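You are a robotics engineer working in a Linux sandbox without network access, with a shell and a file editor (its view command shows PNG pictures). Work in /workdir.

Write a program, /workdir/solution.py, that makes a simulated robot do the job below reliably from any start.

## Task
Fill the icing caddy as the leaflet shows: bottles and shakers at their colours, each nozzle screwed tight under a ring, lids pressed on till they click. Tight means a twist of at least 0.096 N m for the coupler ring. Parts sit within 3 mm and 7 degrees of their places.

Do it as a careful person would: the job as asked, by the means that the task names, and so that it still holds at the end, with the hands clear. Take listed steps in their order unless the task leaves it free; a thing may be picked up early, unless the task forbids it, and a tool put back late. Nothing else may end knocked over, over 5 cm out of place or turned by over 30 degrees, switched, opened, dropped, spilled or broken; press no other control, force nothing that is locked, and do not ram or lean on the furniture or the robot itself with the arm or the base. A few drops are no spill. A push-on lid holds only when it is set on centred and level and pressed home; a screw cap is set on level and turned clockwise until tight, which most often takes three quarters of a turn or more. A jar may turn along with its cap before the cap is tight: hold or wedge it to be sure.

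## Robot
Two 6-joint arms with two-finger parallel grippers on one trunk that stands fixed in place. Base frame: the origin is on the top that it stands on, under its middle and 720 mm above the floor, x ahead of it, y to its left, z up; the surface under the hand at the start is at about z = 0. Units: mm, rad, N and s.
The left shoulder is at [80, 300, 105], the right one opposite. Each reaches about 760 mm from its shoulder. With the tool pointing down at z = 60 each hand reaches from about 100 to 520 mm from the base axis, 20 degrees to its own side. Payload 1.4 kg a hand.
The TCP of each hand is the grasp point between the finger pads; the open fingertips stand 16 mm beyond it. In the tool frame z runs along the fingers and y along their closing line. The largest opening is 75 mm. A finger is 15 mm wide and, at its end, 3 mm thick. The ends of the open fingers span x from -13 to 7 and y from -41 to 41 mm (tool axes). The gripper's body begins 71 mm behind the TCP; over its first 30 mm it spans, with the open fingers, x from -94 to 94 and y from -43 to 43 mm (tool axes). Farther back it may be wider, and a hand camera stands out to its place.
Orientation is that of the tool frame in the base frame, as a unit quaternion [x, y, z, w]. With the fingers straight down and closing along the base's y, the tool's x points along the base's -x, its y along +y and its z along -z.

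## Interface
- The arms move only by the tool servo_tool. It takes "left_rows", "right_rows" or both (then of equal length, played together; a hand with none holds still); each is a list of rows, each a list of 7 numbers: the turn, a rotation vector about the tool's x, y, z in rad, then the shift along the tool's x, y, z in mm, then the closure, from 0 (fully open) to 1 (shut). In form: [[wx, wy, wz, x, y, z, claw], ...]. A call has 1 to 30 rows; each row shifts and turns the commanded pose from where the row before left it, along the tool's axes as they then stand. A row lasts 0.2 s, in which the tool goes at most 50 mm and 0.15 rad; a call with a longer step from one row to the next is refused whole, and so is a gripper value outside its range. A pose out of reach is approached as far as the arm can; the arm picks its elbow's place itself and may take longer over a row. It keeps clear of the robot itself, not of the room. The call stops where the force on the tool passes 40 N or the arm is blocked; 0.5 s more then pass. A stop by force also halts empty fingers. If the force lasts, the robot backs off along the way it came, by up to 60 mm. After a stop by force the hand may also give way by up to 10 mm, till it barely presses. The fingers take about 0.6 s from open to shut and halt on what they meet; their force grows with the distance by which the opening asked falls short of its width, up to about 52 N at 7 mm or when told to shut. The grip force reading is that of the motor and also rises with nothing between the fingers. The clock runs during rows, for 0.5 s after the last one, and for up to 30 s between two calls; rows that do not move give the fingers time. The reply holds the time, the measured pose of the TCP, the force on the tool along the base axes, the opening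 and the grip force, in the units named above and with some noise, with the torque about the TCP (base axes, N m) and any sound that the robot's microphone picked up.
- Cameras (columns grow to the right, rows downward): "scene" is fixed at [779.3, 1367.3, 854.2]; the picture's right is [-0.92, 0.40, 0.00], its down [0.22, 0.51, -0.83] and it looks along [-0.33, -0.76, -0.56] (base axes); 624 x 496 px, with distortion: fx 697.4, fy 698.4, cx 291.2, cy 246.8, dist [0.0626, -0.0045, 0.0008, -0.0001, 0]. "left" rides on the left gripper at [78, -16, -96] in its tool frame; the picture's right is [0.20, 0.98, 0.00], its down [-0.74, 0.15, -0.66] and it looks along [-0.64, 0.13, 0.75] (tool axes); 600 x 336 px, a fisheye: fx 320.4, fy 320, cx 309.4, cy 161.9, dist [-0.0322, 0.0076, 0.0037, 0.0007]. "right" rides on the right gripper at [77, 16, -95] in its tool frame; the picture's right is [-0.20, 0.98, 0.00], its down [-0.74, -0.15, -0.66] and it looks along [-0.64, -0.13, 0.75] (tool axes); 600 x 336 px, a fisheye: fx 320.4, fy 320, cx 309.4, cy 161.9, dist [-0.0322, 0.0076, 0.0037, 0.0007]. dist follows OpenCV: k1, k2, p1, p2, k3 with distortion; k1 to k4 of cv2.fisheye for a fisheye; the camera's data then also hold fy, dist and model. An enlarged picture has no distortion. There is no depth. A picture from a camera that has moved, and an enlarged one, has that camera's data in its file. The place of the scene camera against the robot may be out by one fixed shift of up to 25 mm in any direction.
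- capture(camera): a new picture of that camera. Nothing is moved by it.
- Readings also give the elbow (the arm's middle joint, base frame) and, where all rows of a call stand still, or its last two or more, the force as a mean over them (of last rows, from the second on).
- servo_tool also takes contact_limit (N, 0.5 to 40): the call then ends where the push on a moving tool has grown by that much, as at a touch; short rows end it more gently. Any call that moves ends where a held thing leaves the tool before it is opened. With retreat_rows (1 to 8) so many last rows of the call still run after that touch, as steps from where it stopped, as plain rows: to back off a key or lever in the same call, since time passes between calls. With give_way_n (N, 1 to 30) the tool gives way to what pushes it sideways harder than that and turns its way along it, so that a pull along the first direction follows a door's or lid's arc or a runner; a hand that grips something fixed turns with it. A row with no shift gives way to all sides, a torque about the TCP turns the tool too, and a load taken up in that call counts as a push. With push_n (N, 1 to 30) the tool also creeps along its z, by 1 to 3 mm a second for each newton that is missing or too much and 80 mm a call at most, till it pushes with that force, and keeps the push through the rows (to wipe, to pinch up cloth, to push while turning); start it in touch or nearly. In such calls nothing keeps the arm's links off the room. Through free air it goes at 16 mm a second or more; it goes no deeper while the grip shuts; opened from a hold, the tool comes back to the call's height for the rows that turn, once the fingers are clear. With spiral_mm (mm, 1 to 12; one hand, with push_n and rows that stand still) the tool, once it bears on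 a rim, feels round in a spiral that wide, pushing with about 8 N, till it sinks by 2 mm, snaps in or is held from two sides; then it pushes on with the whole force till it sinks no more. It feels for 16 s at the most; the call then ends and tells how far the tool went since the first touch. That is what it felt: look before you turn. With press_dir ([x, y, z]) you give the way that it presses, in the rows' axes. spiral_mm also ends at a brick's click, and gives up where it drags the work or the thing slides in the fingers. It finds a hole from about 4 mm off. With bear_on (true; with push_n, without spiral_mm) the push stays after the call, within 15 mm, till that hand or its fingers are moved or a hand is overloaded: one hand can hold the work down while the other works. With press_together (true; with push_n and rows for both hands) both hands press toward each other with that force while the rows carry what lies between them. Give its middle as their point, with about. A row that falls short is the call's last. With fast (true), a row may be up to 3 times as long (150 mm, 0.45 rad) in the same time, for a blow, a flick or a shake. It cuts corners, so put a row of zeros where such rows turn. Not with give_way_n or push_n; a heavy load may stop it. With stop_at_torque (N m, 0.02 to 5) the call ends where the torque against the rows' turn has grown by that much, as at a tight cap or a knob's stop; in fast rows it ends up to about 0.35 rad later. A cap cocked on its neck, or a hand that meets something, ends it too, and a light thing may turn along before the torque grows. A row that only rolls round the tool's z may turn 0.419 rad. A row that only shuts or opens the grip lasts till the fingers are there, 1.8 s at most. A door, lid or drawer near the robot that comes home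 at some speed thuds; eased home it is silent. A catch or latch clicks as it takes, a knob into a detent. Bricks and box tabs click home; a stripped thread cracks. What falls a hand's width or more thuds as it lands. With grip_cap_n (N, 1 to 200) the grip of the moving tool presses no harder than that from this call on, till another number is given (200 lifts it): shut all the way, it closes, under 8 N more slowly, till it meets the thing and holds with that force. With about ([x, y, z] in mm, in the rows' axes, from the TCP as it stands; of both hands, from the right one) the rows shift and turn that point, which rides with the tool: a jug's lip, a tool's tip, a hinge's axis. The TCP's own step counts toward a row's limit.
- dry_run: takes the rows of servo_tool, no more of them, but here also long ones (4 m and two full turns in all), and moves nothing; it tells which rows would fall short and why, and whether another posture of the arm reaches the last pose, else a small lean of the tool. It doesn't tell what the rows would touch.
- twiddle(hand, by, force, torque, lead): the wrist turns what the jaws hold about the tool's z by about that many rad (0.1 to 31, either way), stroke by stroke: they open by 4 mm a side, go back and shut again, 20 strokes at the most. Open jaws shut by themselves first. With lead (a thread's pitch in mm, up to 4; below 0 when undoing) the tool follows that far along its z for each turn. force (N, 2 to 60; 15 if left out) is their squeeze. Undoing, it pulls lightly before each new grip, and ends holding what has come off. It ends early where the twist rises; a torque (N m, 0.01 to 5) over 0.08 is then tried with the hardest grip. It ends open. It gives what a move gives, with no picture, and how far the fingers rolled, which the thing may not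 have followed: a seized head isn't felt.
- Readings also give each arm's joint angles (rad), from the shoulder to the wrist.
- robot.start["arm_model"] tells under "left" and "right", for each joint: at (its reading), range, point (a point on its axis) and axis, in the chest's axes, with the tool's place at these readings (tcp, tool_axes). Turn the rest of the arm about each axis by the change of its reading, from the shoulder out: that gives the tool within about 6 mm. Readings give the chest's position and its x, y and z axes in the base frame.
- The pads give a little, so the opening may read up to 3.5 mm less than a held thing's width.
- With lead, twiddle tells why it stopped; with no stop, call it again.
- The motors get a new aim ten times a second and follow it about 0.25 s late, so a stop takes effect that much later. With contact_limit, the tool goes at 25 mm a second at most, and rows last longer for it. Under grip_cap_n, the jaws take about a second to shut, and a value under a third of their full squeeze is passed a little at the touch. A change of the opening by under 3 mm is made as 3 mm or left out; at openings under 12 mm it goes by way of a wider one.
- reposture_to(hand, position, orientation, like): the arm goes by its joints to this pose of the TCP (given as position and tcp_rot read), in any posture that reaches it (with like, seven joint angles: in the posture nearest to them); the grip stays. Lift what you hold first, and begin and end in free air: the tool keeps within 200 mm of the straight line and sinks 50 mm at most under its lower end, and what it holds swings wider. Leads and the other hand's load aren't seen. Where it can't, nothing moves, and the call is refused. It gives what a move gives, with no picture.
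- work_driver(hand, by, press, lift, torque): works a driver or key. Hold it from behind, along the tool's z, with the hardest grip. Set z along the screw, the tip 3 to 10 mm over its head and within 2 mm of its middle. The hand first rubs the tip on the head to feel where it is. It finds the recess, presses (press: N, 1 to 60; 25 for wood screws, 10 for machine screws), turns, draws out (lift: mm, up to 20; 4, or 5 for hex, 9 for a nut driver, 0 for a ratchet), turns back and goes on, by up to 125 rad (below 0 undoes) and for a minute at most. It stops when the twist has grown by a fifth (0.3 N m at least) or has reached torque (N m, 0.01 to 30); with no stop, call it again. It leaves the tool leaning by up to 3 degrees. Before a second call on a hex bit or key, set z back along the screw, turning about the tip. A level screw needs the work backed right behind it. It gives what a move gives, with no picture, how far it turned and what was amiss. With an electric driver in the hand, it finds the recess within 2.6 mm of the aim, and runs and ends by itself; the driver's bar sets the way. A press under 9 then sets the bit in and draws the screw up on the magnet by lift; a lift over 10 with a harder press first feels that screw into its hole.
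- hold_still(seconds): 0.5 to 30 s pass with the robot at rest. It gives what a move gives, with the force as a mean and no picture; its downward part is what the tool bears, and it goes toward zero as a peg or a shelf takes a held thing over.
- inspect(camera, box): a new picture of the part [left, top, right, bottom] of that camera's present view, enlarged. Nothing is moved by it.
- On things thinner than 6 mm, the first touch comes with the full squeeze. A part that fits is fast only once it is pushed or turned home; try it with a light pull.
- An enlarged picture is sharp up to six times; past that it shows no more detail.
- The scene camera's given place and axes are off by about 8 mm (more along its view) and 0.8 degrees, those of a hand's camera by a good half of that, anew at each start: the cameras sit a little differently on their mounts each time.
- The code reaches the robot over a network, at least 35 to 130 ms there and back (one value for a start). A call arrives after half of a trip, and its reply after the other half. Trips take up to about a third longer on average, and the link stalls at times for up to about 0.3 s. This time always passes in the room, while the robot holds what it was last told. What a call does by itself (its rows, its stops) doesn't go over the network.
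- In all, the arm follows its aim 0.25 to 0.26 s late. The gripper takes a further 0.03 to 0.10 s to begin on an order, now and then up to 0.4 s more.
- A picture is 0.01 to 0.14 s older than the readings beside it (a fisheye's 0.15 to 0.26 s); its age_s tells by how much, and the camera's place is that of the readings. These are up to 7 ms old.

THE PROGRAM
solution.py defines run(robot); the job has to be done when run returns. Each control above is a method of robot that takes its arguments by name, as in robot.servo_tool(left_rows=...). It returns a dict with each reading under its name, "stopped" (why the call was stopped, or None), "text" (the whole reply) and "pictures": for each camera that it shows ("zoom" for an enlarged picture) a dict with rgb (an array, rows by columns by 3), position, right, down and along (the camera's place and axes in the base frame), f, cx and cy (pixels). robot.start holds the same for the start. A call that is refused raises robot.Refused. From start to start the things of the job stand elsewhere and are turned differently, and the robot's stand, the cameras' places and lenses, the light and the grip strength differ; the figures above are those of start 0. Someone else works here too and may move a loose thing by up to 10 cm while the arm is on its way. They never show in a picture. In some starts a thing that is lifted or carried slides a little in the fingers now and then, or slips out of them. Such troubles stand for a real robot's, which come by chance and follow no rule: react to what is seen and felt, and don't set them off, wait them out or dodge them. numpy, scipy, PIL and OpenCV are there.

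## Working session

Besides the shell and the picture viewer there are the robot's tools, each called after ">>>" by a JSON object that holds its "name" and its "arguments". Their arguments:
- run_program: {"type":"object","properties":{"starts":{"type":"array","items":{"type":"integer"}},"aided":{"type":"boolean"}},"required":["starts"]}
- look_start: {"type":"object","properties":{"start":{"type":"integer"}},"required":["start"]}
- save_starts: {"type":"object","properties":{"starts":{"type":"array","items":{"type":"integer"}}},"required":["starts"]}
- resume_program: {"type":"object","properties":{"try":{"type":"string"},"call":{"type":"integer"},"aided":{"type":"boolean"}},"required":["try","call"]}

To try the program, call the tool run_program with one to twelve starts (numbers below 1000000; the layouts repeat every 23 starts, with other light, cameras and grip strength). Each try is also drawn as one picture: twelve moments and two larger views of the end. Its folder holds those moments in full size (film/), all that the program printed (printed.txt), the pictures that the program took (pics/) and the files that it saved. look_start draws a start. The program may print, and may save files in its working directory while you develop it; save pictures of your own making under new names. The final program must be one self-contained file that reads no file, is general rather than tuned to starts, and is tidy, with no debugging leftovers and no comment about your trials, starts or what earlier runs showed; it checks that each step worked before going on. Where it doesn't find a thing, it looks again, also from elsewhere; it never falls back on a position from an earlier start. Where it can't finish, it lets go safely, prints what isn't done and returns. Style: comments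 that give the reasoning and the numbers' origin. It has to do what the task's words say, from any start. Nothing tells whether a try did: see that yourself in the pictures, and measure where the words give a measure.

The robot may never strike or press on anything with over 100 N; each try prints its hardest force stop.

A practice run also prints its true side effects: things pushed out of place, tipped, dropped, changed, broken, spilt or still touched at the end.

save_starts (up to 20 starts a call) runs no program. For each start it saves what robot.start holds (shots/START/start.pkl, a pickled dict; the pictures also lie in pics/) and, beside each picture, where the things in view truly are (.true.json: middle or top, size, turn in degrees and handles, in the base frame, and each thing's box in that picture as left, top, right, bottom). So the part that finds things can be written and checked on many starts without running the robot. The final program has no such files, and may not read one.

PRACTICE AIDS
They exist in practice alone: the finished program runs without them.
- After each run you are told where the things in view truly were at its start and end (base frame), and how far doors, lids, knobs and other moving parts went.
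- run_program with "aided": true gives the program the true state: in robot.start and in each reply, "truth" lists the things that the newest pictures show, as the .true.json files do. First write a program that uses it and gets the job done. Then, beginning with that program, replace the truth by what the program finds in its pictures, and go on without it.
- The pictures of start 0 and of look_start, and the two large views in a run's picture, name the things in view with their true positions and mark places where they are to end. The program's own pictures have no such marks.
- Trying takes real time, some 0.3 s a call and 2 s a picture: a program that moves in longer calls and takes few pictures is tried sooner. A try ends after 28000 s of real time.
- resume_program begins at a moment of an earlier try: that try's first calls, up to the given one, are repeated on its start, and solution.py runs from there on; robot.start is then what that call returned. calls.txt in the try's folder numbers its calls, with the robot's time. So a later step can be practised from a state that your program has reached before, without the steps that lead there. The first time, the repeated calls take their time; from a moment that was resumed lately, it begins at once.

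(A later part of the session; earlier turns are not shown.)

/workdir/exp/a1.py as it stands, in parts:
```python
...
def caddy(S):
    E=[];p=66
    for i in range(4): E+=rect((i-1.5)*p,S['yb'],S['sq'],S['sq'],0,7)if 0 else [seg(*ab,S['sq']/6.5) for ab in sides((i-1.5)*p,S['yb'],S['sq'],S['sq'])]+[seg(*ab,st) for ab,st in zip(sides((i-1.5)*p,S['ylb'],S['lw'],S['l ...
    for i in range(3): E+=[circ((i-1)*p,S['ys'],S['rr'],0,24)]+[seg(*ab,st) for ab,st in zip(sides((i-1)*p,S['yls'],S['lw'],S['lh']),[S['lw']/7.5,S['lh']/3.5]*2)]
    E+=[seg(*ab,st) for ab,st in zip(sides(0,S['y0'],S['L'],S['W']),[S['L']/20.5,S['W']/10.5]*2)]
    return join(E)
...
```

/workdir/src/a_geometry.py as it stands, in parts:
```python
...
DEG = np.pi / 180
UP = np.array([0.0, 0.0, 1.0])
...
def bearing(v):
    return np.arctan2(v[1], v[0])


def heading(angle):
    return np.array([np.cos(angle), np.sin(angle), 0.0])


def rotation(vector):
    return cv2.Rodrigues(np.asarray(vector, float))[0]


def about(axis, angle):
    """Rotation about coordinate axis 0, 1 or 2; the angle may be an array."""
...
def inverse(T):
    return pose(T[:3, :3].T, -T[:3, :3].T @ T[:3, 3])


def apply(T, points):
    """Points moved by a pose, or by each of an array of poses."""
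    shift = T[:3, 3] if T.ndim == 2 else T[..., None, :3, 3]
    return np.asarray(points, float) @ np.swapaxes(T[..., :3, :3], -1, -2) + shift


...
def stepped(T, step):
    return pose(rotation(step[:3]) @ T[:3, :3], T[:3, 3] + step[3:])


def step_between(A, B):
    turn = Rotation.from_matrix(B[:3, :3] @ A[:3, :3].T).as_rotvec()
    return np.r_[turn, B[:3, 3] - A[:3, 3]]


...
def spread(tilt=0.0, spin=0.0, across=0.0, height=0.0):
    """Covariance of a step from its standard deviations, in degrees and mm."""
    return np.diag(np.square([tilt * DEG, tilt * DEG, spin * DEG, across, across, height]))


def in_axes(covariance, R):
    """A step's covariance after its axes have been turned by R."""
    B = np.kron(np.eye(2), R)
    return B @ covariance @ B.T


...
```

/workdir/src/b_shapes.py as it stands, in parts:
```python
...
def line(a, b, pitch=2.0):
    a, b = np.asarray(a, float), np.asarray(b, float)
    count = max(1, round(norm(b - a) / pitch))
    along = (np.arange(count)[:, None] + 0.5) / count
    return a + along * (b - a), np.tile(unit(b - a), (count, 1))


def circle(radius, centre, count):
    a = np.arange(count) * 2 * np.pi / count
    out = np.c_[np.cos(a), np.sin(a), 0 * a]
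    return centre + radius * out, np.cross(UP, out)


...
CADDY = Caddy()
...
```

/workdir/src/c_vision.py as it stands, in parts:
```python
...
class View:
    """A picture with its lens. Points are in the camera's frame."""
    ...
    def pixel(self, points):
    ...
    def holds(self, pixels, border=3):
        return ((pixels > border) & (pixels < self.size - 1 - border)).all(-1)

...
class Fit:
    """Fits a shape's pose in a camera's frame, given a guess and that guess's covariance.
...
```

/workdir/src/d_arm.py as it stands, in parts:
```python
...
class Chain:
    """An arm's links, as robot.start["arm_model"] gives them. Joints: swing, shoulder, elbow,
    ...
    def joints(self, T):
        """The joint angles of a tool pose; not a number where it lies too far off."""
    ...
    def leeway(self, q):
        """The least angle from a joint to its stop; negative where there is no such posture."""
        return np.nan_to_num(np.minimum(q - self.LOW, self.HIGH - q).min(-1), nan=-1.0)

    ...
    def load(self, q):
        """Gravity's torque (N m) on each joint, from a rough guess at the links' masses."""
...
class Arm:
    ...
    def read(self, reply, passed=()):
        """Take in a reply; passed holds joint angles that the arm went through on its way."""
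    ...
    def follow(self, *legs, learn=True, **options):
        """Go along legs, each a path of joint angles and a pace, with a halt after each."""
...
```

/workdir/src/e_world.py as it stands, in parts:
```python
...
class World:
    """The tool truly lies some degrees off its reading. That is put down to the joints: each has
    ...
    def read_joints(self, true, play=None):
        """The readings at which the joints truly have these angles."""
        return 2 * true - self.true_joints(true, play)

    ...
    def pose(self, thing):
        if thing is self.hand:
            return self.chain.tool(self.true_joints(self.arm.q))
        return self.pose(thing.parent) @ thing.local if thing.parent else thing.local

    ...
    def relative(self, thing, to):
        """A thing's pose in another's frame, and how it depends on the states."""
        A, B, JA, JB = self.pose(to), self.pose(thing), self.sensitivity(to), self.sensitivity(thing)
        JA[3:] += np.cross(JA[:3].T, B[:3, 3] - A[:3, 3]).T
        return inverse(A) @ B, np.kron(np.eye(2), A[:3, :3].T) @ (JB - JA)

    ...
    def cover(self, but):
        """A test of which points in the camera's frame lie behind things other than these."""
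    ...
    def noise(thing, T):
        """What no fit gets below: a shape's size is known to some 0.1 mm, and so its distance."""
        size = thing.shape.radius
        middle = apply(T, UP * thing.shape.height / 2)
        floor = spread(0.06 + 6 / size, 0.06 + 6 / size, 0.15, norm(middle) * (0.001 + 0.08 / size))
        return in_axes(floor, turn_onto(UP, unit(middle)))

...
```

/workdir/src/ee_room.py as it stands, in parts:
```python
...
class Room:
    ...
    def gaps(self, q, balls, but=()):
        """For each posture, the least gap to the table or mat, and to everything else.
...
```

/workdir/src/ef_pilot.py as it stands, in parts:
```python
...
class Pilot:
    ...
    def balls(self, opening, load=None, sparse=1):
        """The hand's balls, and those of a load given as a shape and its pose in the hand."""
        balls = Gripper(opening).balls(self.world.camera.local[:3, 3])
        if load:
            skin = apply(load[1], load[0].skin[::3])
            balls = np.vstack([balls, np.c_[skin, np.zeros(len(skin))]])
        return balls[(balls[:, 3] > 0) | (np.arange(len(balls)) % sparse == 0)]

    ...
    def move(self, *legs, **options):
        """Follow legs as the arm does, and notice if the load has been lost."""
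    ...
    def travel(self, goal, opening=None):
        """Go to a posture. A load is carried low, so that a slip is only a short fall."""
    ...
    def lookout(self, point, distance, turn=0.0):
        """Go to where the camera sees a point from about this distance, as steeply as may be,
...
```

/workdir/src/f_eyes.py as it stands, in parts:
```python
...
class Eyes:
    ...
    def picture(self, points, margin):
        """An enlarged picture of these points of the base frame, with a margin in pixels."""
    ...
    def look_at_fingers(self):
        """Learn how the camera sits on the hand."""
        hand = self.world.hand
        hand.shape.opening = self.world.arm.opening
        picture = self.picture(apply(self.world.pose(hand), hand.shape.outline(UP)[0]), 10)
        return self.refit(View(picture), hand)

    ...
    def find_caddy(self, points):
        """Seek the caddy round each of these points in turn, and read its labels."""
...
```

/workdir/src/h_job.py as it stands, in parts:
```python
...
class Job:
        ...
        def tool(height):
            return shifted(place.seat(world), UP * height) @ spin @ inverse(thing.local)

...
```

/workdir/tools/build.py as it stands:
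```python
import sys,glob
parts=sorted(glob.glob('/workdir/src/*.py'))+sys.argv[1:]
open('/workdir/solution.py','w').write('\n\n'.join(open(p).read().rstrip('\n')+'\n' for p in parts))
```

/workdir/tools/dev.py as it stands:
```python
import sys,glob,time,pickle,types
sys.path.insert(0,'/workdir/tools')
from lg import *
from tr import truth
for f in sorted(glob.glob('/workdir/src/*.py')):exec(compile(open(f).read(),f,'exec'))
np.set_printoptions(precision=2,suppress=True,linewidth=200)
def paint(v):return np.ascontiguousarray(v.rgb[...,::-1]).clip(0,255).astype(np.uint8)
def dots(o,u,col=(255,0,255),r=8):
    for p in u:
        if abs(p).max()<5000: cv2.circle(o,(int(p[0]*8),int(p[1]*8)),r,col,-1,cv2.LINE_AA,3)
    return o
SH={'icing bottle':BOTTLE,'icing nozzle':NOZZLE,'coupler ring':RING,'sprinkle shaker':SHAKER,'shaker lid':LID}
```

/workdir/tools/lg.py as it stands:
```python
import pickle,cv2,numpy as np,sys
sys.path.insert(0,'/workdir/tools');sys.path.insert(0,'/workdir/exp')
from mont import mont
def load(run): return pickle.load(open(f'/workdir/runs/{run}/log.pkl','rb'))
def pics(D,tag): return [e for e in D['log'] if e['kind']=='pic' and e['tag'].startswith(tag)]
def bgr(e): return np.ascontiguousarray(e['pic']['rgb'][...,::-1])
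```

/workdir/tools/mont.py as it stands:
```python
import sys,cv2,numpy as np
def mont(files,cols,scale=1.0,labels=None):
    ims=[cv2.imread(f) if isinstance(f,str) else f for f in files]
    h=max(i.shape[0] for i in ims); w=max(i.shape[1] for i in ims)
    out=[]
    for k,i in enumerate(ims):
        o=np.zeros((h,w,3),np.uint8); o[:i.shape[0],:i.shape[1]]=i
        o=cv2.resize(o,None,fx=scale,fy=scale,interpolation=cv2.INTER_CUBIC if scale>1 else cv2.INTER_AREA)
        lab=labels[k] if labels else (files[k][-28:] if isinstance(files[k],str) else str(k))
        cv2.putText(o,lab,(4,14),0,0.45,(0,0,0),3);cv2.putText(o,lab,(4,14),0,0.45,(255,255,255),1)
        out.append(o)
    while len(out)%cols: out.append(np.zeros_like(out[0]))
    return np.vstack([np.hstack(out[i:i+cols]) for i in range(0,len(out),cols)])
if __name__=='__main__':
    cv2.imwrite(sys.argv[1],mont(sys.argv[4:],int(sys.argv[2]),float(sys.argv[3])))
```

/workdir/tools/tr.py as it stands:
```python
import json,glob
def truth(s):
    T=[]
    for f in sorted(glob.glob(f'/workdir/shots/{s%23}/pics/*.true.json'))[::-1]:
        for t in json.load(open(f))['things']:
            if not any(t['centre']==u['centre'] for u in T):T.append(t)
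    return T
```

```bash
            return self.set_down(thing, band, halt)
        spin = self.insert(thing, band, place)
        if place.kind is RINGS:
            self.screw(thing, place)
        if place.kind is LIDS:
            self.press(thing, place)
        rise = self.rise_over(thing) + place.clear - place.entry
        world.put(thing, pose(p=place.at) @ spin, spread(1.5, 2, 0.8, 2.5), place.support(world))
        self.let_go(band, rise)
        seen = self.eyes.look(place.support(world), thing, also=[circle(45, place.seat(world)[:3, 3], 8)[0]])
        log("placed", seen, step_between(pose(p=place.at) @ spin, thing.local))
        place.part, place.done = thing, True
EOF
cat > exp/devlog.py <<'EOF'
import pickle,time,os,sys,traceback,re
np.set_printoptions(precision=1,suppress=True,linewidth=200)
OUT=open('log.txt','w');J=[None];NCALL=[0];NF=[0]
def say(*a):print(NCALL[0],*a,file=OUT,flush=True)
def nm(t):return t.kind.name if t.kind else type(t.shape).__name__
def dg(m):return 'rot %s xyz %s'%(m[:3]/DEG,m[3:])
def snap(name,view,fit):
    o=np.ascontiguousarray(view.rgb[...,::-1]).clip(0,255).astype(np.uint8)
    for T,col in((fit.guess,(255,128,0)),(fit.pose,(255,0,255))):
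        for p in view.pixel(fit.outline(T)[0]):cv2.circle(o,(int(p[0]*8),int(p[1]*8)),7,col,-1,cv2.LINE_AA,3)
    os.makedirs('fits',exist_ok=True);NF[0]+=1;cv2.imwrite('fits/%03d_%s_%d.jpg'%(NCALL[0],name,NF[0]),o)
def short(r):
    s=J[0].arm.side;extra=[l for l in r['text'].split('\n') if not re.match(r'(left|right|chest|time)[_ :]',l)]
    return 't %s F %s M %s open %s gf %s %s %s'%(r.get('time'),r[s+'_wrist_force'],r[s+'_moment'],r[s+'_opening'],r[s+'_grip_force'],r['stopped'] or '',' | '.join(extra))
def log(tag,*a):
    W=J[0].world
    if tag=='fit':
        t,f,v=a;say('  fit',nm(t),'%.2f %.2f'%(f.score,f.shown),dg(step_between(f.guess,f.pose)))
        if f.shown>.05 and (W.held or f.score<.45):snap(nm(t),v,f)
    elif tag=='guess':
        k,f,v,c=a;say('    guess',k.name,int(lean(W.pose(W.camera)@f.pose)/DEG),'%.2f %.2f'%(f.score,f.shown),None if c is None else (c*100).round())
    elif tag=='found':
        t,f,v=a;say('found',nm(t),apply(t.local,UP*t.shape.height/2),int(lean(t.local)/DEG),'%.2f'%f.score,(t.colour*100).round());snap('found',v,f)
    elif tag=='move':say('  move',((J[0].arm.q-a[1])*1000).round(),short(a[0]))
    elif tag=='plan':
        band,tool,halt,thing,place=a[1];say('PLAN',place.name,'%.1f'%a[0],'at',thing.local[:3,3],'lean',int(lean(thing.local)/DEG),'w',band.width,'q',W.chain.joints(tool).round(2).tolist(),'tilt',180-int(lean(tool)/DEG),'halt',None if halt is None else (halt[:3,3],int(lean(halt)/DEG)))
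    elif tag in('pickmiss','hover','seated'):say(tag,dg(a[0]))
    elif tag=='pushed':say(tag,dg(a[0]))
    elif tag=='placed':say(tag,a[0],dg(a[1]))
    elif tag in('grip','reply'):say(tag,short(a[0]))
    elif tag=='down':say(tag,a[0][:3,3],int(lean(a[0])/DEG))
    else:say(tag,*[round(float(x),2) if isinstance(x,(float,np.floating)) else x for x in a])
class Rec:
    def __init__(s,r):s.r=r;s.start=r.start;s.Refused=r.Refused;s.f=open('replies.pkl','wb');pickle.dump(r.start,s.f)
    def __getattr__(s,name):
        def call(**kw):
            rep=getattr(s.r,name)(**kw);NCALL[0]+=1
            lite=dict(rep,pictures={k:{a:b for a,b in p.items() if a!='rgb'} for k,p in rep.get('pictures',{}).items()})
            pickle.dump((name,kw,lite),s.f);s.f.flush();return rep
        return call
EOF
cat > exp/e6.py <<'EOF'
def screw(self,thing,place):
    r=self.robot.twiddle(hand=self.arm.side,by=8,force=15,torque=0.14,lead=2);log('reply',r);self.arm.read(r);self.arm.command=self.arm.tool;self.world.held=None
def press(self,thing,place):
    self.pilot.straight(shifted(self.world.pose(self.world.hand),-UP*15),.08,learn=False)
Job.screw=screw;Job.press=press
def run(robot):
    robot=Rec(robot);j=J[0]=Job(robot);j.begin();say('cpu',time.process_time())
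    print({k.name:len(j.world.all(k)) for k in KINDS})
    for places in j.steps:
        n=0
        while sum(p.done for p in places)<2 and n<5:
            n+=1
            todo=[p for p in places if not p.done and (not p.under or p.under.done)]
            j.fill(todo)
EOF
python3 tools/build.py exp/devlog.py exp/e6.py; cat > tools/replay.py <<'EOF'
"""python3 tools/replay.py RUN [own]: replay recorded replies through solution.py (or the run's own copy); leaves J[0] for inspection"""
import sys,os,pickle,cv2,numpy as np,types,tempfile
class End(BaseException):pass
class Fake:
    class Refused(Exception):pass
    def __init__(s,run,stop=10**9):
        s.d=f'/workdir/runs/{run}';s.f=open(s.d+'/replies.pkl','rb');s.start=pickle.load(s.f);s.n=0;s.stop=stop
    def __getattr__(s,name):
        def call(**kw):
            if s.n>=s.stop:raise End('stop')
            try:nm,k,rep=pickle.load(s.f)
            except EOFError:raise End('end of record at %d'%s.n)
            s.n+=1
            if nm!=name:raise End('diverged at %d'%s.n)
            for c,p in rep['pictures'].items():p['rgb']=cv2.imread(f'{s.d}/pics/{s.n:03d}_{c}.png')[...,::-1].copy()
            return rep
        return call
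def replay(run,stop=10**9,own=True):
    G={'__name__':'x'};src=f'/workdir/runs/{run}/solution.py' if own else '/workdir/solution.py'
    os.makedirs('/tmp/rp',exist_ok=True);os.chdir('/tmp/rp');exec(compile(open(src).read(),src,'exec'),G)
    try:G['run'](Fake(run,stop))
    except End as e:print(e)
    os.chdir('/workdir');return G
EOF
cat > exp/t4.py <<'EOF'
# offline plan check with true places
exec(open('tools/dev.py').read())
def log(*a):pass
KD={'icing bottle':BOTTLES,'icing nozzle':NOZZLES,'coupler ring':RINGS,'sprinkle shaker':SHAKERS,'shaker lid':LIDS}
for s,c,yaw in ((0,(375,141),-135),(2,(315,-485),-90),(5,(375,141),-135),(14,(375,141),-135)):
    st=pickle.load(open(f'shots/{s}/start.pkl','rb'));j=Job(types.SimpleNamespace(start=st));W=j.world;j.room.unknown=0
    W.caddy=W.add(CADDY,pose(about(2,yaw*DEG),[*c,6]),np.eye(6));W.mat=W.add(MAT,W.caddy.local@pose(p=[-104.5,-17,-6]),np.eye(6))
    for u in truth(s):
        k=KD[u['name']];T=laid(k.shape,u['tilt'],u['yaw']);T=shifted(T,np.r_[u['centre'][:2],0]-apply(T,UP*k.shape.height/2)*[1,1,0]);t=W.add(k.shape,*W.resting(k,T,1));t.kind=k
    for places in j.steps:
        for place,t in zip(places,W.loose(places[0].kind)):
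            t0=time.time();out=[]
            for n in range(4):
                p=j.planner.plan(t,place,False)
                if p[0]>12:p=min(p,j.planner.plan(t,place,True),key=lambda p:p[0])
                out.append('%.1f tilt %d w%d'%(p[0],180-lean(p[2])/DEG,p[1].width)+('' if p[3] is None else ' halt %d'%(lean(p[3])/DEG)))
                if p[3] is None or np.isinf(p[0]):break
                t.local=p[3] if lean(p[3])>.7 else pose(turn_onto(p[3][:3,2],UP)@p[3][:3,:3],[*p[3][:2,3],6])
            if len(out)>1 or p[0]>6:print(s,place.name,out,'%.1fs'%(time.time()-t0))
            W.put(t,pose(p=place.at),np.eye(6),place.support(W));place.part=t
EOF
export OPENBLAS_NUM_THREADS=1; timeout 500 python3 exp/t4.py
```

```text
0 blue bottle ['8.8 tilt 35 w24 halt 0', '1.0 tilt 14 w40'] 0.2s
0 green bottle ['9.2 tilt 42 w24 halt 0', '1.0 tilt 14 w40'] 0.2s
0 orange bottle ['10.7 tilt 56 w24 halt 0', '0.9 tilt 14 w40'] 0.3s
0 nozzle of the orange bottle ['13.9 tilt 42 w19 halt 25', '3.0 tilt 14 w19'] 2.0s
2 nozzle of the orange bottle ['19.0 tilt 0 w19 halt 104', '12.1 tilt 34 w19 halt 25', '2.9 tilt 14 w19'] 5.0s
5 pink bottle ['8.0 tilt 28 w24 halt 0', '0.8 tilt 14 w40'] 0.2s
5 blue bottle ['8.8 tilt 35 w24 halt 0', '0.9 tilt 7 w40'] 0.3s
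5 green bottle ['8.6 tilt 35 w24 halt 0', '0.9 tilt 7 w40'] 0.3s
5 orange bottle ['10.7 tilt 56 w24 halt 0', '0.8 tilt 7 w40'] 0.3s
5 red shaker ['11.0 tilt 41 w32 halt 7', '2.4 tilt 7 w32'] 2.2s
14 pink bottle ['8.2 tilt 28 w24 halt 0', '0.9 tilt 14 w40'] 0.2s
14 blue bottle ['9.6 tilt 42 w40 halt 0', '1.1 tilt 14 w40'] 0.2s
14 green bottle ['9.5 tilt 42 w24 halt 0', '1.1 tilt 14 w40'] 0.2s
14 orange bottle ['9.6 tilt 42 w24 halt 0', '1.1 tilt 14 w40'] 0.2s
14 nozzle of the green bottle ['7.6 tilt 14 w19'] 0.1s
14 nozzle of the orange bottle ['11.9 tilt 34 w19 halt 25', '2.8 tilt 7 w19'] 3.0s
14 red shaker ['11.5 tilt 41 w32 halt 7', '2.6 tilt 14 w32'] 1.9s
```

>>> {"name": "run_program", "arguments": {"starts": [7,8]}}

```text
start 7: the program crashed; ended at 86 s after 93 calls; force stops 0; side effects: icing bottle1 is still touched; picture: runs/013_start7/film.png
truly, at the start (base frame, mm): sprinkle shaker middle [205.0, -30.0, 32.0], turned -90.0 degrees; icing bottle middle [309.0, -145.0, 49.0], turned -118.0 degrees; icing nozzle middle [135.0, -316.0, 16.0], turned -64.0 degrees; icing bottle middle [399.0, -129.0, 49.0], turned 28.0 degrees; icing nozzle middle [61.0, -470.0, 16.0], turned 156.0 degrees; icing bottle middle [264.0, -69.0, 49.0], turned 49.0 degrees; icing nozzle middle [152.0, -528.0, 22.0], turned 54.0 degrees; icing bottle middle [375.0, -60.0, 49.0], turned -90.0 degrees; icing nozzle middle [108.0, -622.0, 16.0], turned 180.0 degrees; sprinkle shaker middle [168.0, -83.0, 32.0], turned -142.0 degrees; sprinkle shaker middle [201.0, -261.0, 32.0], turned -109.0 degrees; coupler ring middle [260.0, -665.0, 14.0], turned -90.0 degrees; coupler ring middle [260.0, -735.0, 14.0], turned -90.0 degrees; coupler ring middle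 [178.0, -594.0, 14.0], turned -77.0 degrees; coupler ring middle [210.0, -760.0, 14.0], turned 1.0 degrees; shaker lid middle [330.0, -665.0, 13.0], turned -90.0 degrees
truly, at the end (base frame, mm): sprinkle shaker middle [205.0, -30.0, 32.0], turned -90.0 degrees; icing bottle middle [349.0, -382.0, 89.0], turned -180.0 degrees; icing nozzle middle [135.0, -316.0, 16.0], turned -64.0 degrees; icing bottle middle [399.0, -129.0, 49.0], turned 28.0 degrees; icing nozzle middle [61.0, -470.0, 16.0], turned 156.0 degrees; icing nozzle middle [152.0, -528.0, 22.0], turned 54.0 degrees; icing bottle middle [375.0, -60.0, 49.0], turned -90.0 degrees; icing nozzle middle [108.0, -622.0, 16.0], turned 180.0 degrees; sprinkle shaker middle [168.0, -83.0, 32.0], turned -142.0 degrees; sprinkle shaker middle [201.0, -261.0, 32.0], turned -109.0 degrees; coupler ring middle [260.0, -665.0, 14.0], turned -90.0 degrees; coupler ring middle [260.0, -735.0, 14.0], turned -90.0 degrees; coupler ring middle [178.0, -594.0, 14.0], turned -77.0 degrees; coupler ring middle [210.0, -760.0, 14.0], turned 1.0 degrees; shaker lid middle [330.0, -665.0, 13.0], turned -90.0 degrees; shaker lid middle [341.0, -725.0, 13.0], turned -112.0 degrees
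{'bottle': 4, 'nozzle': 4, 'ring': 5, 'shaker': 3, 'lid': 3}
Traceback (most recent call last):
  File "solution.py", line 1792, in run
    j.fill(todo)
    ~~~~~~^^^^^^
  File "solution.py", line 1724, in fill
    spin = self.insert(thing, band, place)
  File "solution.py", line 1697, in insert
    look()
    ~~~~^^
  File "solution.py", line 1694, in look
    raise Trouble(f"the place of the {place.name} is not to be seen")
<run_path>.Trouble: the place of the pink bottle is not to be seen

start 8: the program crashed; ended at 70 s after 77 calls; force stops 0; side effects: none; picture: runs/013_start8/film.png
truly, at the start (base frame, mm): sprinkle shaker middle [642.0, 591.0, 32.0], turned 27.0 degrees; icing bottle middle [597.0, 470.0, 49.0], turned -135.0 degrees; icing nozzle middle [379.0, 416.0, 22.0], turned -15.0 degrees; icing bottle middle [673.0, 410.0, 49.0], turned 177.0 degrees; icing nozzle middle [210.0, 350.0, 16.0], turned -123.0 degrees; icing bottle middle [690.0, 546.0, 49.0], turned 30.0 degrees; icing nozzle middle [258.0, 238.0, 22.0], turned 75.0 degrees; icing bottle middle [718.0, 470.0, 49.0], turned -135.0 degrees; icing nozzle middle [164.0, 405.0, 16.0], turned -100.0 degrees; sprinkle shaker middle [470.0, 650.0, 26.0], turned 140.0 degrees; sprinkle shaker middle [466.0, 518.0, 32.0], turned -27.0 degrees; coupler ring middle [209.0, 124.0, 14.0], turned -135.0 degrees; coupler ring middle [159.0, 74.0, 14.0], turned -135.0 degrees; coupler ring middle [178.0, 167.0, 14.0], turned 158.0 degrees; coupler ring middle [119.0, 136.0, 14.0], turned -144.0 degrees; shaker lid middle [260.0, 64.0, 13.0], turned 90.0 degrees
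truly, at the end (base frame, mm): sprinkle shaker middle [642.0, 591.0, 32.0], turned 27.0 degrees; icing bottle middle [597.0, 470.0, 49.0], turned -135.0 degrees; icing nozzle middle [379.0, 416.0, 22.0], turned -15.0 degrees; icing bottle middle [673.0, 410.0, 49.0], turned 177.0 degrees; icing nozzle middle [210.0, 350.0, 16.0], turned -123.0 degrees; icing bottle middle [690.0, 546.0, 49.0], turned 30.0 degrees; icing nozzle middle [258.0, 238.0, 22.0], turned 75.0 degrees; icing bottle middle [718.0, 470.0, 49.0], turned -135.0 degrees; icing nozzle middle [164.0, 405.0, 16.0], turned -100.0 degrees; sprinkle shaker middle [470.0, 650.0, 26.0], turned 140.0 degrees; sprinkle shaker middle [466.0, 518.0, 32.0], turned -27.0 degrees; shaker lid middle [260.0, 64.0, 13.0], turned 90.0 degrees; shaker lid middle [189.0, 11.0, 13.0], turned 29.0 degrees; shaker lid middle [312.0, 6.0, 13.0], turned 141.0 degrees; flags drawer middle [437.0, -414.0, 42.0], slid to 0.0 (shut 0.0, open 220.0); icing caddy kit board middle [438.0, 297.0, 3.0], turned -135.0 degrees
truly, parts that move: flags drawer slides from 0 (shut) to 220 (open) mm: 0 at the start, 0 to 0 on the way, 0 at the end
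{'bottle': 4, 'nozzle': 4, 'ring': 4, 'shaker': 3, 'lid': 3}
Traceback (most recent call last):
  File "solution.py", line 1792, in run
    j.fill(todo)
    ~~~~~~^^^^^^
  File "solution.py", line 1721, in fill
    self.pick(thing, band, tool)
    ~~~~~~~~~^^^^^^^^^^^^^^^^^^^
  File "solution.py", line 1598, in pick
    raise Trouble(f"a {thing.kind.name} is no longer where it was")
<run_path>.Trouble: a bottle is no longer where it was
```

```bash
cd /workdir && grep -E "found|cpu" runs/013_start7/log.txt | cut -c1-100; sed -n '/PLAN/,$p' runs/013_start7/log.txt | cut -c1-170; echo; sed -n '/PLAN/,$p' runs/013_start8/log.txt | cut -c1-170; python3 tools/mont.py v/a.png 3 .7 $(ls runs/013_start7/fits/* | tail -4) $(ls runs/013_start8/fits/* | tail -2)
```

```text
9 found bottle [ 312.3 -143.2   49. ] 0 0.75 [83. 42. 36.]
10 found bottle [ 402.8 -125.6   48.9] 0 0.66 [58. 60. 55.]
11 found bottle [266.7 -66.4  49. ] 0 0.68 [53. 81. 25.]
12 found shaker [ 205.  -260.2   32. ] 0 0.67 [86. 47. 19.]
14 found shaker [168.6 -80.2  29.2] 1 0.57 [95. 28. 15.]
15 found shaker [206.5 -27.1  32. ] 0 0.62 [70. 49. 51.]
23 found lid [ 340.1 -663.1   12.5] 0 0.70 [42. 75. 51.]
24 found lid [ 352.  -723.3   12.6] 0 0.74 [42. 75. 51.]
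26 found ring [ 186.4 -593.6   13.5] 0 0.65 [69. 60. 41.]
27 found ring [ 269.9 -663.9   13.5] 0 0.69 [69. 60. 41.]
28 found ring [ 220.5 -761.2   11.5] 0 0.64 [69. 60. 41.]
29 found ring [ 271.  -734.6   13.5] 0 0.65 [69. 60. 41.]
30 found nozzle [ 159.4 -527.    20.3] 0 0.59 [77. 59. 25.]
31 found ring [ 221.1 -761.2   11.4] 0 0.65 [69. 60. 41.]
47 found nozzle [ 141.6 -306.8   18.7] 1 0.54 [77. 58. 27.]
48 found nozzle [  72.8 -462.8   16. ] 0 0.56 [77. 57. 28.]
53 found lid [ 432.6 -632.9   12.5] 0 0.69 [42. 75. 50.]
54 found lid [ 349.5 -720.8   12.5] 0 0.79 [46. 74. 50.]
70 found nozzle [  68.9 -471.7   16. ] 0 0.59 [77. 56. 29.]
71 found nozzle [ 119.  -625.8   16. ] 0 0.60 [76. 57. 31.]
81 found bottle [378.1 -58.1  48.9] 0 0.74 [89. 44. 11.]
84 cpu 23.754664824
84 PLAN pink bottle 0.6 at [ 313.6 -144.5    5.9] lean 0 w 40 q [0.59, 0.18, 1.88, 0.99, -0.06, -0.51] tilt 7 halt None
84 route 15 24.86
85   move [ -2.  -2.   2.  -7. -15.  32.] t 75.7 F [-0.5, 0.0, 1.4] M [0.0, 0.05, -0.01] open 51.8 gf 0.0  
86   fit bottle 0.69 1.00 rot [1.  1.8 0.5] xyz [ 1.1 -4.9 -2. ]
87   move [ 2. -3. -4.  1.  7. 12.] t 77.2 F [0.3, 0.2, 0.5] M [-0.01, 0.04, -0.02] open 51.8 gf 0.0  
88   move [ 2.  1.  1. -1. -3.  2.] t 79.4 F [0.1, 0.6, 0.5] M [-0.03, 0.0, 0.0] open 51.8 gf 0.1  
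88 pickmiss rot [-0.1  0.1  0. ] xyz [-0.6  0.2 -0.8]
89 grip t 80.8 F [-0.5, -0.3, 4.0] M [-0.02, 0.07, -0.02] open 39.8 gf 25.3  
90   move [ 1. 13. -1.  5.  1.  0.] t 82.2 F [-0.2, -0.8, -0.9] M [-0.01, -0.05, 0.04] open 39.8 gf 25.6  
91   fit bottle 0.56 0.90 rot [0.4 0.3 1. ] xyz [1.2 0.2 1. ]
91 route 12 15.26
92   move [ 3. -2. 10. -5.  4.  1.] t 86.2 F [0.3, -0.2, -0.7] M [0.03, -0.03, -0.01] open 39.8 gf 25.2  
93   fit bottle 0.59 0.90 rot [ 0.2 -0.1  0.1] xyz [-0.1 -0.2  0.3]
93   fit Caddy 0.15 0.25 rot [ 0.4 -0.2  0.2] xyz [-1.4 -1.5  0.1]

75 PLAN pink bottle 8.1 at [587.7 475.3   5.8] lean 0 w 24.6 q [0.33, 0.95, 0.61, 1.1, 0.03, 0.05] tilt 28 halt (array([483.4, 418.5,   6.1]), 0)
75 route 12 18.75
76   move [ -4.  22.  -1.  39.   5. -14.] t 69.8 F [0.2, 0.8, -0.4] M [-0.05, 0.06, 0.01] open 37.0 gf 0.1  
77   fit bottle 0.20 1.00 rot [ 1.  -0.4  1.1] xyz [ 5.4 -4.3 -6.2]
```

View /workdir/v/a.png

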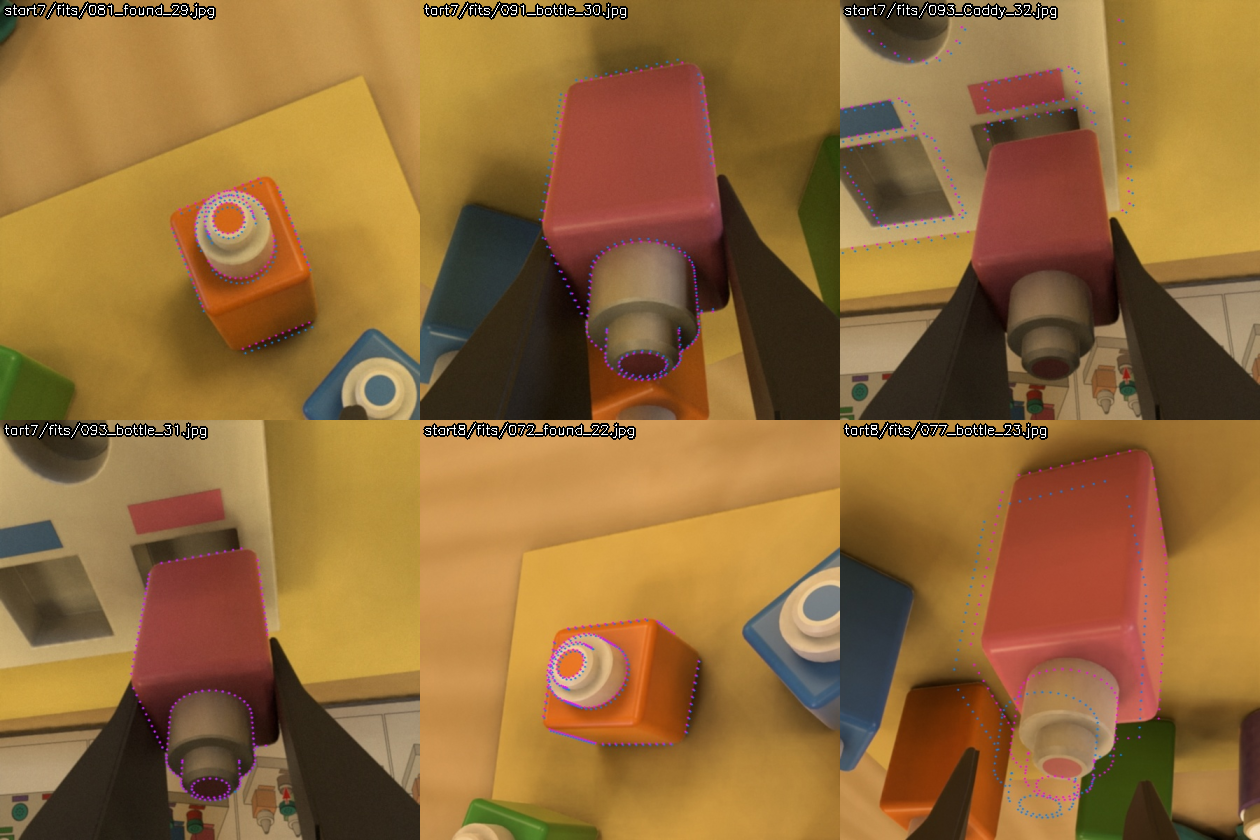

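```bash
cd /workdir && cat > exp/e7.py <<'EOF'
def run(robot):
    j=J[0]=Job(robot);arm=j.arm;W=j.world;base=arm.chain.base*[1,1,0];L=[];rng=np.random.default_rng(1)
    arm.follow(([[arm.q[0], -0.15, 1.5, 1.4, 0, 0]], 1));j.eyes.look_at_fingers();mount=W.camera.local.copy()
    j.eyes.find_caddy([base + 340 * heading(b * DEG) for b in (-25, 0, -55, 30, 60, -85)]);j.room.unknown=100
    c=W.caddy.local[:3,3].copy()
    while len(L)<64:
        if len(L)<28:
            j.pilot.lookout(c+np.r_[rng.normal(size=2)*50,0],rng.uniform(230,400),rng.uniform(.1,6.3))
        else:
            j.room.unknown=45
            near=len(L)%3 and len(L)>28
            if near:T=stepped(W.pose(W.hand),rng.normal(size=6)*[.01,.01,.02,4,4,3])
            else:T=pose(rotation(rng.normal(size=3)*[.3,.3,0])@about(2,bearing(c-base)+rng.uniform(-1.6,1.6))@about(1,np.pi-.1),c+rng.normal(size=3)*[45,35,10]+UP*105)
            q=arm.chain.joints(T);cc=apply(inverse(T@W.camera.local),c)
            if arm.chain.leeway(q)<.08 or np.minimum(*j.room.gaps(q[None],j.pilot.balls(75)))[0]<15 or not j.eyes.lens.holds(j.eyes.lens.pixel(cc),30):continue
            if near:j.pilot.move(([W.read_joints(q)],.2))
            else:j.pilot.travel(q,75)
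        v=View(j.eyes.picture(apply(W.caddy.local,CADDY.border[0]),5))
        g=W.relative(W.caddy,W.camera)[0];R=W.pose(W.camera)[:3,:3].T
        f=Fit(v,CADDY,g,in_axes(spread(1.2,1.2,7,4),R),W.cover([W.caddy]),4)
        if f.score>.3:f=Fit(v,CADDY,f.pose,in_axes(spread(.5,.5,2,2),R),W.cover([W.caddy]),2)
        L.append(dict(q=arm.q,play=arm.play,T=f.pose,score=f.score,shown=f.shown,H=getattr(f,'information',None),cmd=arm.chain.joints(arm.command)))
    pickle.dump(dict(L=L,side=arm.side,mount=mount,caddy=W.caddy.local),open('cal.pkl','wb'));print(np.round([l['score'] for l in L],1))
EOF
python3 tools/build.py exp/devlog.py exp/e7.py
```

```text
(no output)
```

>>> {"name": "run_program", "arguments": {"starts": [7,8,4]}}

```text
start 7: the program ran to its end; ended at 148 s after 134 calls; force stops 0; side effects: none; picture: runs/014_start7/film.png
truly, at the start (base frame, mm): sprinkle shaker middle [205.0, -30.0, 32.0], turned -90.0 degrees; icing bottle middle [309.0, -145.0, 49.0], turned -118.0 degrees; icing nozzle middle [135.0, -316.0, 16.0], turned -64.0 degrees; icing bottle middle [399.0, -129.0, 49.0], turned 28.0 degrees; icing nozzle middle [61.0, -470.0, 16.0], turned 156.0 degrees; icing bottle middle [264.0, -69.0, 49.0], turned 49.0 degrees; icing nozzle middle [152.0, -528.0, 22.0], turned 54.0 degrees; icing bottle middle [375.0, -60.0, 49.0], turned -90.0 degrees; icing nozzle middle [108.0, -622.0, 16.0], turned 180.0 degrees; sprinkle shaker middle [168.0, -83.0, 32.0], turned -142.0 degrees; sprinkle shaker middle [201.0, -261.0, 32.0], turned -109.0 degrees; coupler ring middle [260.0, -665.0, 14.0], turned -90.0 degrees; coupler ring middle [260.0, -735.0, 14.0], turned -90.0 degrees; coupler ring middle [178.0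, -594.0, 14.0], turned -77.0 degrees; coupler ring middle [210.0, -760.0, 14.0], turned 1.0 degrees; shaker lid middle [330.0, -665.0, 13.0], turned -90.0 degrees
truly, at the end (base frame, mm): sprinkle shaker middle [205.0, -30.0, 32.0], turned -90.0 degrees; icing bottle middle [309.0, -145.0, 49.0], turned -118.0 degrees; icing nozzle middle [135.0, -316.0, 16.0], turned -64.0 degrees; icing bottle middle [399.0, -129.0, 49.0], turned 28.0 degrees; icing nozzle middle [61.0, -470.0, 16.0], turned 156.0 degrees; icing bottle middle [264.0, -69.0, 49.0], turned 49.0 degrees; icing nozzle middle [152.0, -528.0, 22.0], turned 54.0 degrees; icing bottle middle [375.0, -60.0, 49.0], turned -90.0 degrees; icing nozzle middle [108.0, -622.0, 16.0], turned 180.0 degrees; sprinkle shaker middle [168.0, -83.0, 32.0], turned -142.0 degrees; sprinkle shaker middle [201.0, -261.0, 32.0], turned -109.0 degrees; coupler ring middle [260.0, -665.0, 14.0], turned -90.0 degrees; coupler ring middle [260.0, -735.0, 14.0], turned -90.0 degrees; coupler ring middle [178.0, -594.0, 14.0], turned -77.0 degrees; coupler ring middle [210.0, -760.0, 14.0], turned 1.0 degrees; shaker lid middle [330.0, -665.0, 13.0], turned -90.0 degrees
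[0.8 0.8 0.8 0.8 0.8 0.9 0.8 0.8 0.8 0.8 0.9 0.9 0.9 0.8 0.8 0.9 0.8 0.9 0.8 0.8 0.8 0.8 0.8 0.9 0.9 0.8 0.8 0.8 0.8 0.8 0.8 0.8 0.8 0.8 0.8 0.8 0.7 0.7 0.7 0.7 0.7 0.7 0.8 0.8 0.8 0.7 0.7 0.7 0.8
 0.8 0.8 0.8 0.8 0.8 0.7 0.7 0.7 0.8 0.8 0.8 0.8 0.8 0.7 0.7]

start 8: the program ran to its end; ended at 148 s after 134 calls; force stops 0; side effects: none; picture: runs/014_start8/film.png
truly, at the start (base frame, mm): sprinkle shaker middle [642.0, 591.0, 32.0], turned 27.0 degrees; icing bottle middle [597.0, 470.0, 49.0], turned -135.0 degrees; icing nozzle middle [379.0, 416.0, 22.0], turned -15.0 degrees; icing bottle middle [673.0, 410.0, 49.0], turned 177.0 degrees; icing nozzle middle [210.0, 350.0, 16.0], turned -123.0 degrees; icing bottle middle [690.0, 546.0, 49.0], turned 30.0 degrees; icing nozzle middle [258.0, 238.0, 22.0], turned 75.0 degrees; icing bottle middle [718.0, 470.0, 49.0], turned -135.0 degrees; icing nozzle middle [164.0, 405.0, 16.0], turned -100.0 degrees; sprinkle shaker middle [470.0, 650.0, 26.0], turned 140.0 degrees; sprinkle shaker middle [466.0, 518.0, 32.0], turned -27.0 degrees; coupler ring middle [209.0, 124.0, 14.0], turned -135.0 degrees; coupler ring middle [159.0, 74.0, 14.0], turned -135.0 degrees; coupler ring middle [178.0, 167.0, 14.0], turned 158.0 degrees; coupler ring middle [119.0, 136.0, 14.0], turned -144.0 degrees; shaker lid middle [260.0, 64.0, 13.0], turned 90.0 degrees
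truly, at the end (base frame, mm): sprinkle shaker middle [642.0, 591.0, 32.0], turned 27.0 degrees; icing bottle middle [597.0, 470.0, 49.0], turned -135.0 degrees; icing nozzle middle [379.0, 416.0, 22.0], turned -15.0 degrees; icing bottle middle [673.0, 410.0, 49.0], turned 177.0 degrees; icing nozzle middle [210.0, 350.0, 16.0], turned -123.0 degrees; icing bottle middle [690.0, 546.0, 49.0], turned 30.0 degrees; icing nozzle middle [258.0, 238.0, 22.0], turned 75.0 degrees; icing bottle middle [718.0, 470.0, 49.0], turned -135.0 degrees; icing nozzle middle [164.0, 405.0, 16.0], turned -100.0 degrees; sprinkle shaker middle [470.0, 650.0, 26.0], turned 140.0 degrees; sprinkle shaker middle [466.0, 518.0, 32.0], turned -27.0 degrees; coupler ring middle [209.0, 124.0, 14.0], turned -135.0 degrees; coupler ring middle [159.0, 74.0, 14.0], turned -135.0 degrees; coupler ring middle [178.0, 167.0, 14.0], turned 158.0 degrees; coupler ring middle [119.0, 136.0, 14.0], turned -144.0 degrees; shaker lid middle [260.0, 64.0, 13.0], turned 90.0 degrees
[0.9 0.9 0.9 0.9 0.8 0.9 0.9 0.8 0.9 0.9 0.9 0.9 0.9 0.8 0.9 0.9 0.9 0.9 0.9 0.9 0.9 0.8 0.9 0.9 0.9 0.9 0.9 0.7 0.9 0.9 0.8 0.8 0.8 0.8 0.8 0.8 0.8 0.8 0.8 0.8 0.8 0.8 0.7 0.7 0.8 0.8 0.7 0.8 0.8
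 0.8 0.8 0.8 0.8 0.8 0.8 0.8 0.8 0.8 0.8 0.8 0.9 0.9 0.9 0.8]

start 4: the program ran to its end; ended at 144 s after 134 calls; force stops 0; side effects: none; picture: runs/014_start4/film.png
truly, at the start (base frame, mm): sprinkle shaker middle [581.0, 574.0, 32.0], turned 136.0 degrees; icing bottle middle [591.0, 485.0, 49.0], turned 171.0 degrees; icing nozzle middle [263.0, 447.0, 16.0], turned -53.0 degrees; icing bottle middle [658.0, 410.0, 49.0], turned -135.0 degrees; icing nozzle middle [185.0, 360.0, 16.0], turned 102.0 degrees; icing bottle middle [663.0, 553.0, 49.0], turned 113.0 degrees; icing nozzle middle [133.0, 332.0, 16.0], turned 118.0 degrees; icing bottle middle [718.0, 470.0, 49.0], turned -135.0 degrees; icing nozzle middle [159.0, 226.0, 22.0], turned -76.0 degrees; sprinkle shaker middle [473.0, 664.0, 26.0], turned 131.0 degrees; sprinkle shaker middle [505.0, 489.0, 32.0], turned -161.0 degrees; coupler ring middle [209.0, 124.0, 14.0], turned -135.0 degrees; coupler ring middle [159.0, 74.0, 14.0], turned -135.0 degrees; coupler ring middle [161.0, 151.0, 14.0], turned 50.0 degrees; coupler ring middle [110.0, 124.0, 14.0], turned -135.0 degrees; shaker lid middle [258.0, 74.0, 13.0], turned -135.0 degrees
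truly, at the end (base frame, mm): sprinkle shaker middle [581.0, 574.0, 32.0], turned 136.0 degrees; icing bottle middle [591.0, 485.0, 49.0], turned 171.0 degrees; icing nozzle middle [263.0, 447.0, 16.0], turned -53.0 degrees; icing bottle middle [658.0, 410.0, 49.0], turned -135.0 degrees; icing nozzle middle [185.0, 360.0, 16.0], turned 102.0 degrees; icing bottle middle [663.0, 553.0, 49.0], turned 113.0 degrees; icing nozzle middle [133.0, 332.0, 16.0], turned 118.0 degrees; icing bottle middle [718.0, 470.0, 49.0], turned -135.0 degrees; icing nozzle middle [159.0, 226.0, 22.0], turned -76.0 degrees; sprinkle shaker middle [473.0, 664.0, 26.0], turned 131.0 degrees; sprinkle shaker middle [505.0, 489.0, 32.0], turned -161.0 degrees; coupler ring middle [209.0, 124.0, 14.0], turned -135.0 degrees; coupler ring middle [159.0, 74.0, 14.0], turned -135.0 degrees; coupler ring middle [161.0, 151.0, 14.0], turned 50.0 degrees; coupler ring middle [110.0, 124.0, 14.0], turned -135.0 degrees; shaker lid middle [258.0, 74.0, 13.0], turned -135.0 degrees
[0.9 0.9 0.9 0.9 0.9 0.9 0.9 0.8 0.9 0.9 0.9 0.9 0.9 0.8 0.9 0.9 0.9 0.9 0.9 0.9 0.9 0.8 0.8 0.9 0.9 0.9 0.9 0.7 0.9 0.9 0.8 0.8 0.8 0.8 0.8 0.8 0.8 0.8 0.8 0.8 0.8 0.8 0.8 0.8 0.8 0.8 0.8 0.8 0.8
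 0.8 0.8 0.8 0.8 0.8 0.8 0.8 0.8 0.8 0.8 0.8 0.9 0.9 0.9 0.8]
```

```bash
cd /workdir && cat > exp/k1.py <<'EOF'
exec(open('tools/dev.py').read())
from scipy.optimize import least_squares
ims=[]
for s in (7,8,4):
    D=pickle.load(open(f'runs/014_start{s}/cal.pkl','rb'));L=D['L'];ch=Chain(D['side']);Q=np.array([l['q'] for l in L]);PL=np.array([l['play'] for l in L]);G=np.array([ch.load(q) for q in Q])
    th=types.SimpleNamespace(shape=CADDY)
    Wh=[np.linalg.cholesky(np.linalg.inv(np.linalg.inv(l['H'])+World.noise(th,l['T']))).T for l in L]
    def terms(i,mode):
        t=[np.ones(6),G[i],-PL[i]]
        if mode>0:t.append(np.tanh(G[i]/np.array([1,.1,.1,.03,.03,.01])))
        if mode>1:t+=[np.sin(Q[i]),np.cos(Q[i])]
        return np.array(t)
    for mode in (0,1,2):
        TT=np.array([terms(i,mode) for i in range(len(L))]);n=TT.shape[1];sl=np.array([.1,.1,.1,.15,.15,.25])*DEG
        def parts(x):
            C=stepped(D['caddy'],np.r_[0,0,x[0]/300,x[1],x[2],0]);M=stepped(D['mount'],np.r_[x[3:6]/300,x[6:9]]);E=(TT*x[9:].reshape(n,6)*DEG).sum(1);return C,M,E
        def res(x):
            C,M,E=parts(x);qt=np.array([ch.joints(C@inverse(l['T'])@inverse(M)) for l in L]);r=(qt-Q-E)
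            return np.r_[np.einsum('nij,nj->ni',WW,r).ravel(),x[3:6]/2,x[6:9]/.7,x[9:]/2.5]
        WW=[]
        for l,q,w in zip(L,Q,Wh):
            Jq=np.array([step_between(inverse(ch.tool(q)@D['mount'])@D['caddy'],inverse(ch.tool(q+1e-5*e)@D['mount'])@D['caddy'])/1e-5 for e in np.eye(6)]).T
            Cq=np.linalg.inv(Jq.T@w.T@w@Jq)+np.diag(sl**2);WW.append(np.linalg.cholesky(np.linalg.inv(Cq)).T)
        WW=np.array(WW);o=least_squares(res,np.zeros(9+6*n),method='lm');C,M,E=parts(o.x)
        qt=np.array([ch.joints(C@inverse(l['T'])@inverse(M)) for l in L]);r=(qt-Q-E)/DEG
        print(s,mode,'chi',(o.fun**2).mean().round(2),'rms hi',r[:28].std(0),'lo',r[28:].std(0),'caddy',C[:2,3].round(),round(bearing(C[:3,0])/DEG,1));print('   ',o.x[9:].reshape(n,6).round(2).tolist())
        if mode==0:
            row=[]
            for j in range(6):
                im=np.full((200,300,3),255,np.uint8);g=G[:,j] if j else PL[:,0];e=(qt-Q)[:,j]/DEG;e-=np.median(e);cv2.line(im,(150,0),(150,200),(200,200,200))
                for a,b,p in zip(g,e,PL[:,j]):cv2.circle(im,(int(150+140*a/np.abs(g).max()),int(100-b*70)),3,(int(127-127*p),0,int(127+127*p)),-1)
                ims.append(im)
cv2.imwrite('v/a.png',mont(ims,6,1))
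EOF
export OPENBLAS_NUM_THREADS=1; timeout 500 python3 exp/k1.py
```

```text
7 0 chi 0.9 rms hi [0.33 0.38 0.44 0.27 0.24 0.48] lo [0.12 0.27 0.4  0.36 0.19 0.26] caddy [ 326. -489.] -90.3
    [[-0.0, 1.11, -2.01, -2.12, 0.17, 0.37], [0.0, -0.05, 0.31, 0.36, 0.61, -1.32], [0.19, -0.01, -0.07, 0.18, 0.13, 0.31]]
7 1 chi 0.88 rms hi [0.33 0.38 0.44 0.27 0.24 0.46] lo [0.13 0.27 0.4  0.36 0.19 0.27] caddy [ 326. -489.] -90.3
    [[0.0, 0.55, -1.02, -2.13, 0.17, 0.35], [0.0, -0.05, 0.32, 0.41, 0.66, -0.2], [0.19, -0.01, -0.07, 0.19, 0.13, 0.31], [0.0, 0.55, -1.02, -0.02, 0.0, -0.13]]
7 2 chi 0.68 rms hi [0.3  0.35 0.39 0.34 0.24 0.44] lo [0.15 0.19 0.26 0.32 0.19 0.27] caddy [ 328. -487.] -89.9
    [[0.0, 1.65, -1.64, 0.41, 1.03, 0.35], [0.0, -0.49, 0.45, -0.09, -1.0, -0.2], [0.18, -0.01, -0.01, 0.19, 0.12, 0.3], [0.0, 1.65, -1.64, 0.08, 0.08, -0.18], [-0.45, 3.9, 0.29, -2.08, -0.42, 0.02], [0.27, -0.01, -1.02, -1.42, -0.87, 0.07]]
8 0 chi 0.94 rms hi [0.35 0.28 0.33 0.32 0.27 0.4 ] lo [0.15 0.29 0.41 0.38 0.25 0.33] caddy [371. 216.] -134.5
    [[-0.0, 0.07, -1.59, 1.34, -1.55, 0.44], [0.0, 0.04, 0.31, 0.94, 1.08, -0.62], [0.19, 0.07, -0.03, 0.25, 0.24, 0.39]]
8 1 chi 0.92 rms hi [0.35 0.27 0.33 0.32 0.27 0.4 ] lo [0.15 0.29 0.42 0.38 0.25 0.33] caddy [371. 216.] -134.5
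    [[0.0, 0.01, -0.75, 1.33, -1.55, 0.47], [0.0, 0.04, 0.29, 0.89, 1.27, 0.01], [0.19, 0.07, -0.03, 0.26, 0.24, 0.38], [0.0, 0.07, -0.75, 0.02, -0.03, -0.11]]
8 2 chi 0.8 rms hi [0.31 0.22 0.26 0.34 0.27 0.42] lo [0.14 0.25 0.31 0.34 0.24 0.33] caddy [369. 209.] -135.7
    [[0.0, 0.14, -0.4, 1.86, -1.17, 0.47], [0.0, -0.06, 0.23, 0.83, -1.52, 0.03], [0.2, 0.07, -0.01, 0.25, 0.25, 0.38], [0.0, 0.05, -0.4, 0.01, 0.0, -0.14], [0.37, 1.14, -0.51, -0.3, -0.92, -0.03], [-1.19, 0.27, -0.51, -0.32, -0.39, -0.0]]
4 0 chi 0.93 rms hi [0.31 0.26 0.36 0.38 0.32 0.39] lo [0.13 0.2  0.35 0.39 0.25 0.28] caddy [389. 212.] -135.1
    [[-0.0, 0.1, -2.6, -2.78, 0.24, 0.83], [0.0, 0.02, 0.44, 0.27, 0.5, -0.39], [0.17, 0.03, 0.04, 0.32, 0.24, 0.4]]
4 1 chi 0.91 rms hi [0.31 0.25 0.36 0.37 0.32 0.39] lo [0.13 0.2  0.35 0.39 0.25 0.28] caddy [389. 212.] -135.0
    [[0.0, -0.01, -1.3, -2.77, 0.24, 0.82], [0.0, 0.02, 0.44, 0.43, 0.98, 0.06], [0.17, 0.03, 0.04, 0.32, 0.24, 0.39], [0.0, 0.11, -1.3, -0.07, -0.07, -0.05]]
4 2 chi 0.79 rms hi [0.27 0.22 0.27 0.34 0.33 0.42] lo [0.12 0.17 0.26 0.38 0.25 0.28] caddy [388. 208.] -135.9
    [[-0.0, 0.04, -1.25, -3.7, 1.0, 0.8], [0.0, 0.08, 0.23, 0.74, -2.06, 0.08], [0.17, 0.04, 0.04, 0.29, 0.25, 0.38], [0.0, 0.13, -1.25, -0.16, -0.14, -0.06], [0.24, -0.12, 0.73, 1.03, -1.2, -0.05], [-0.79, -0.4, -0.75, 0.51, -0.84, 0.05]]
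```

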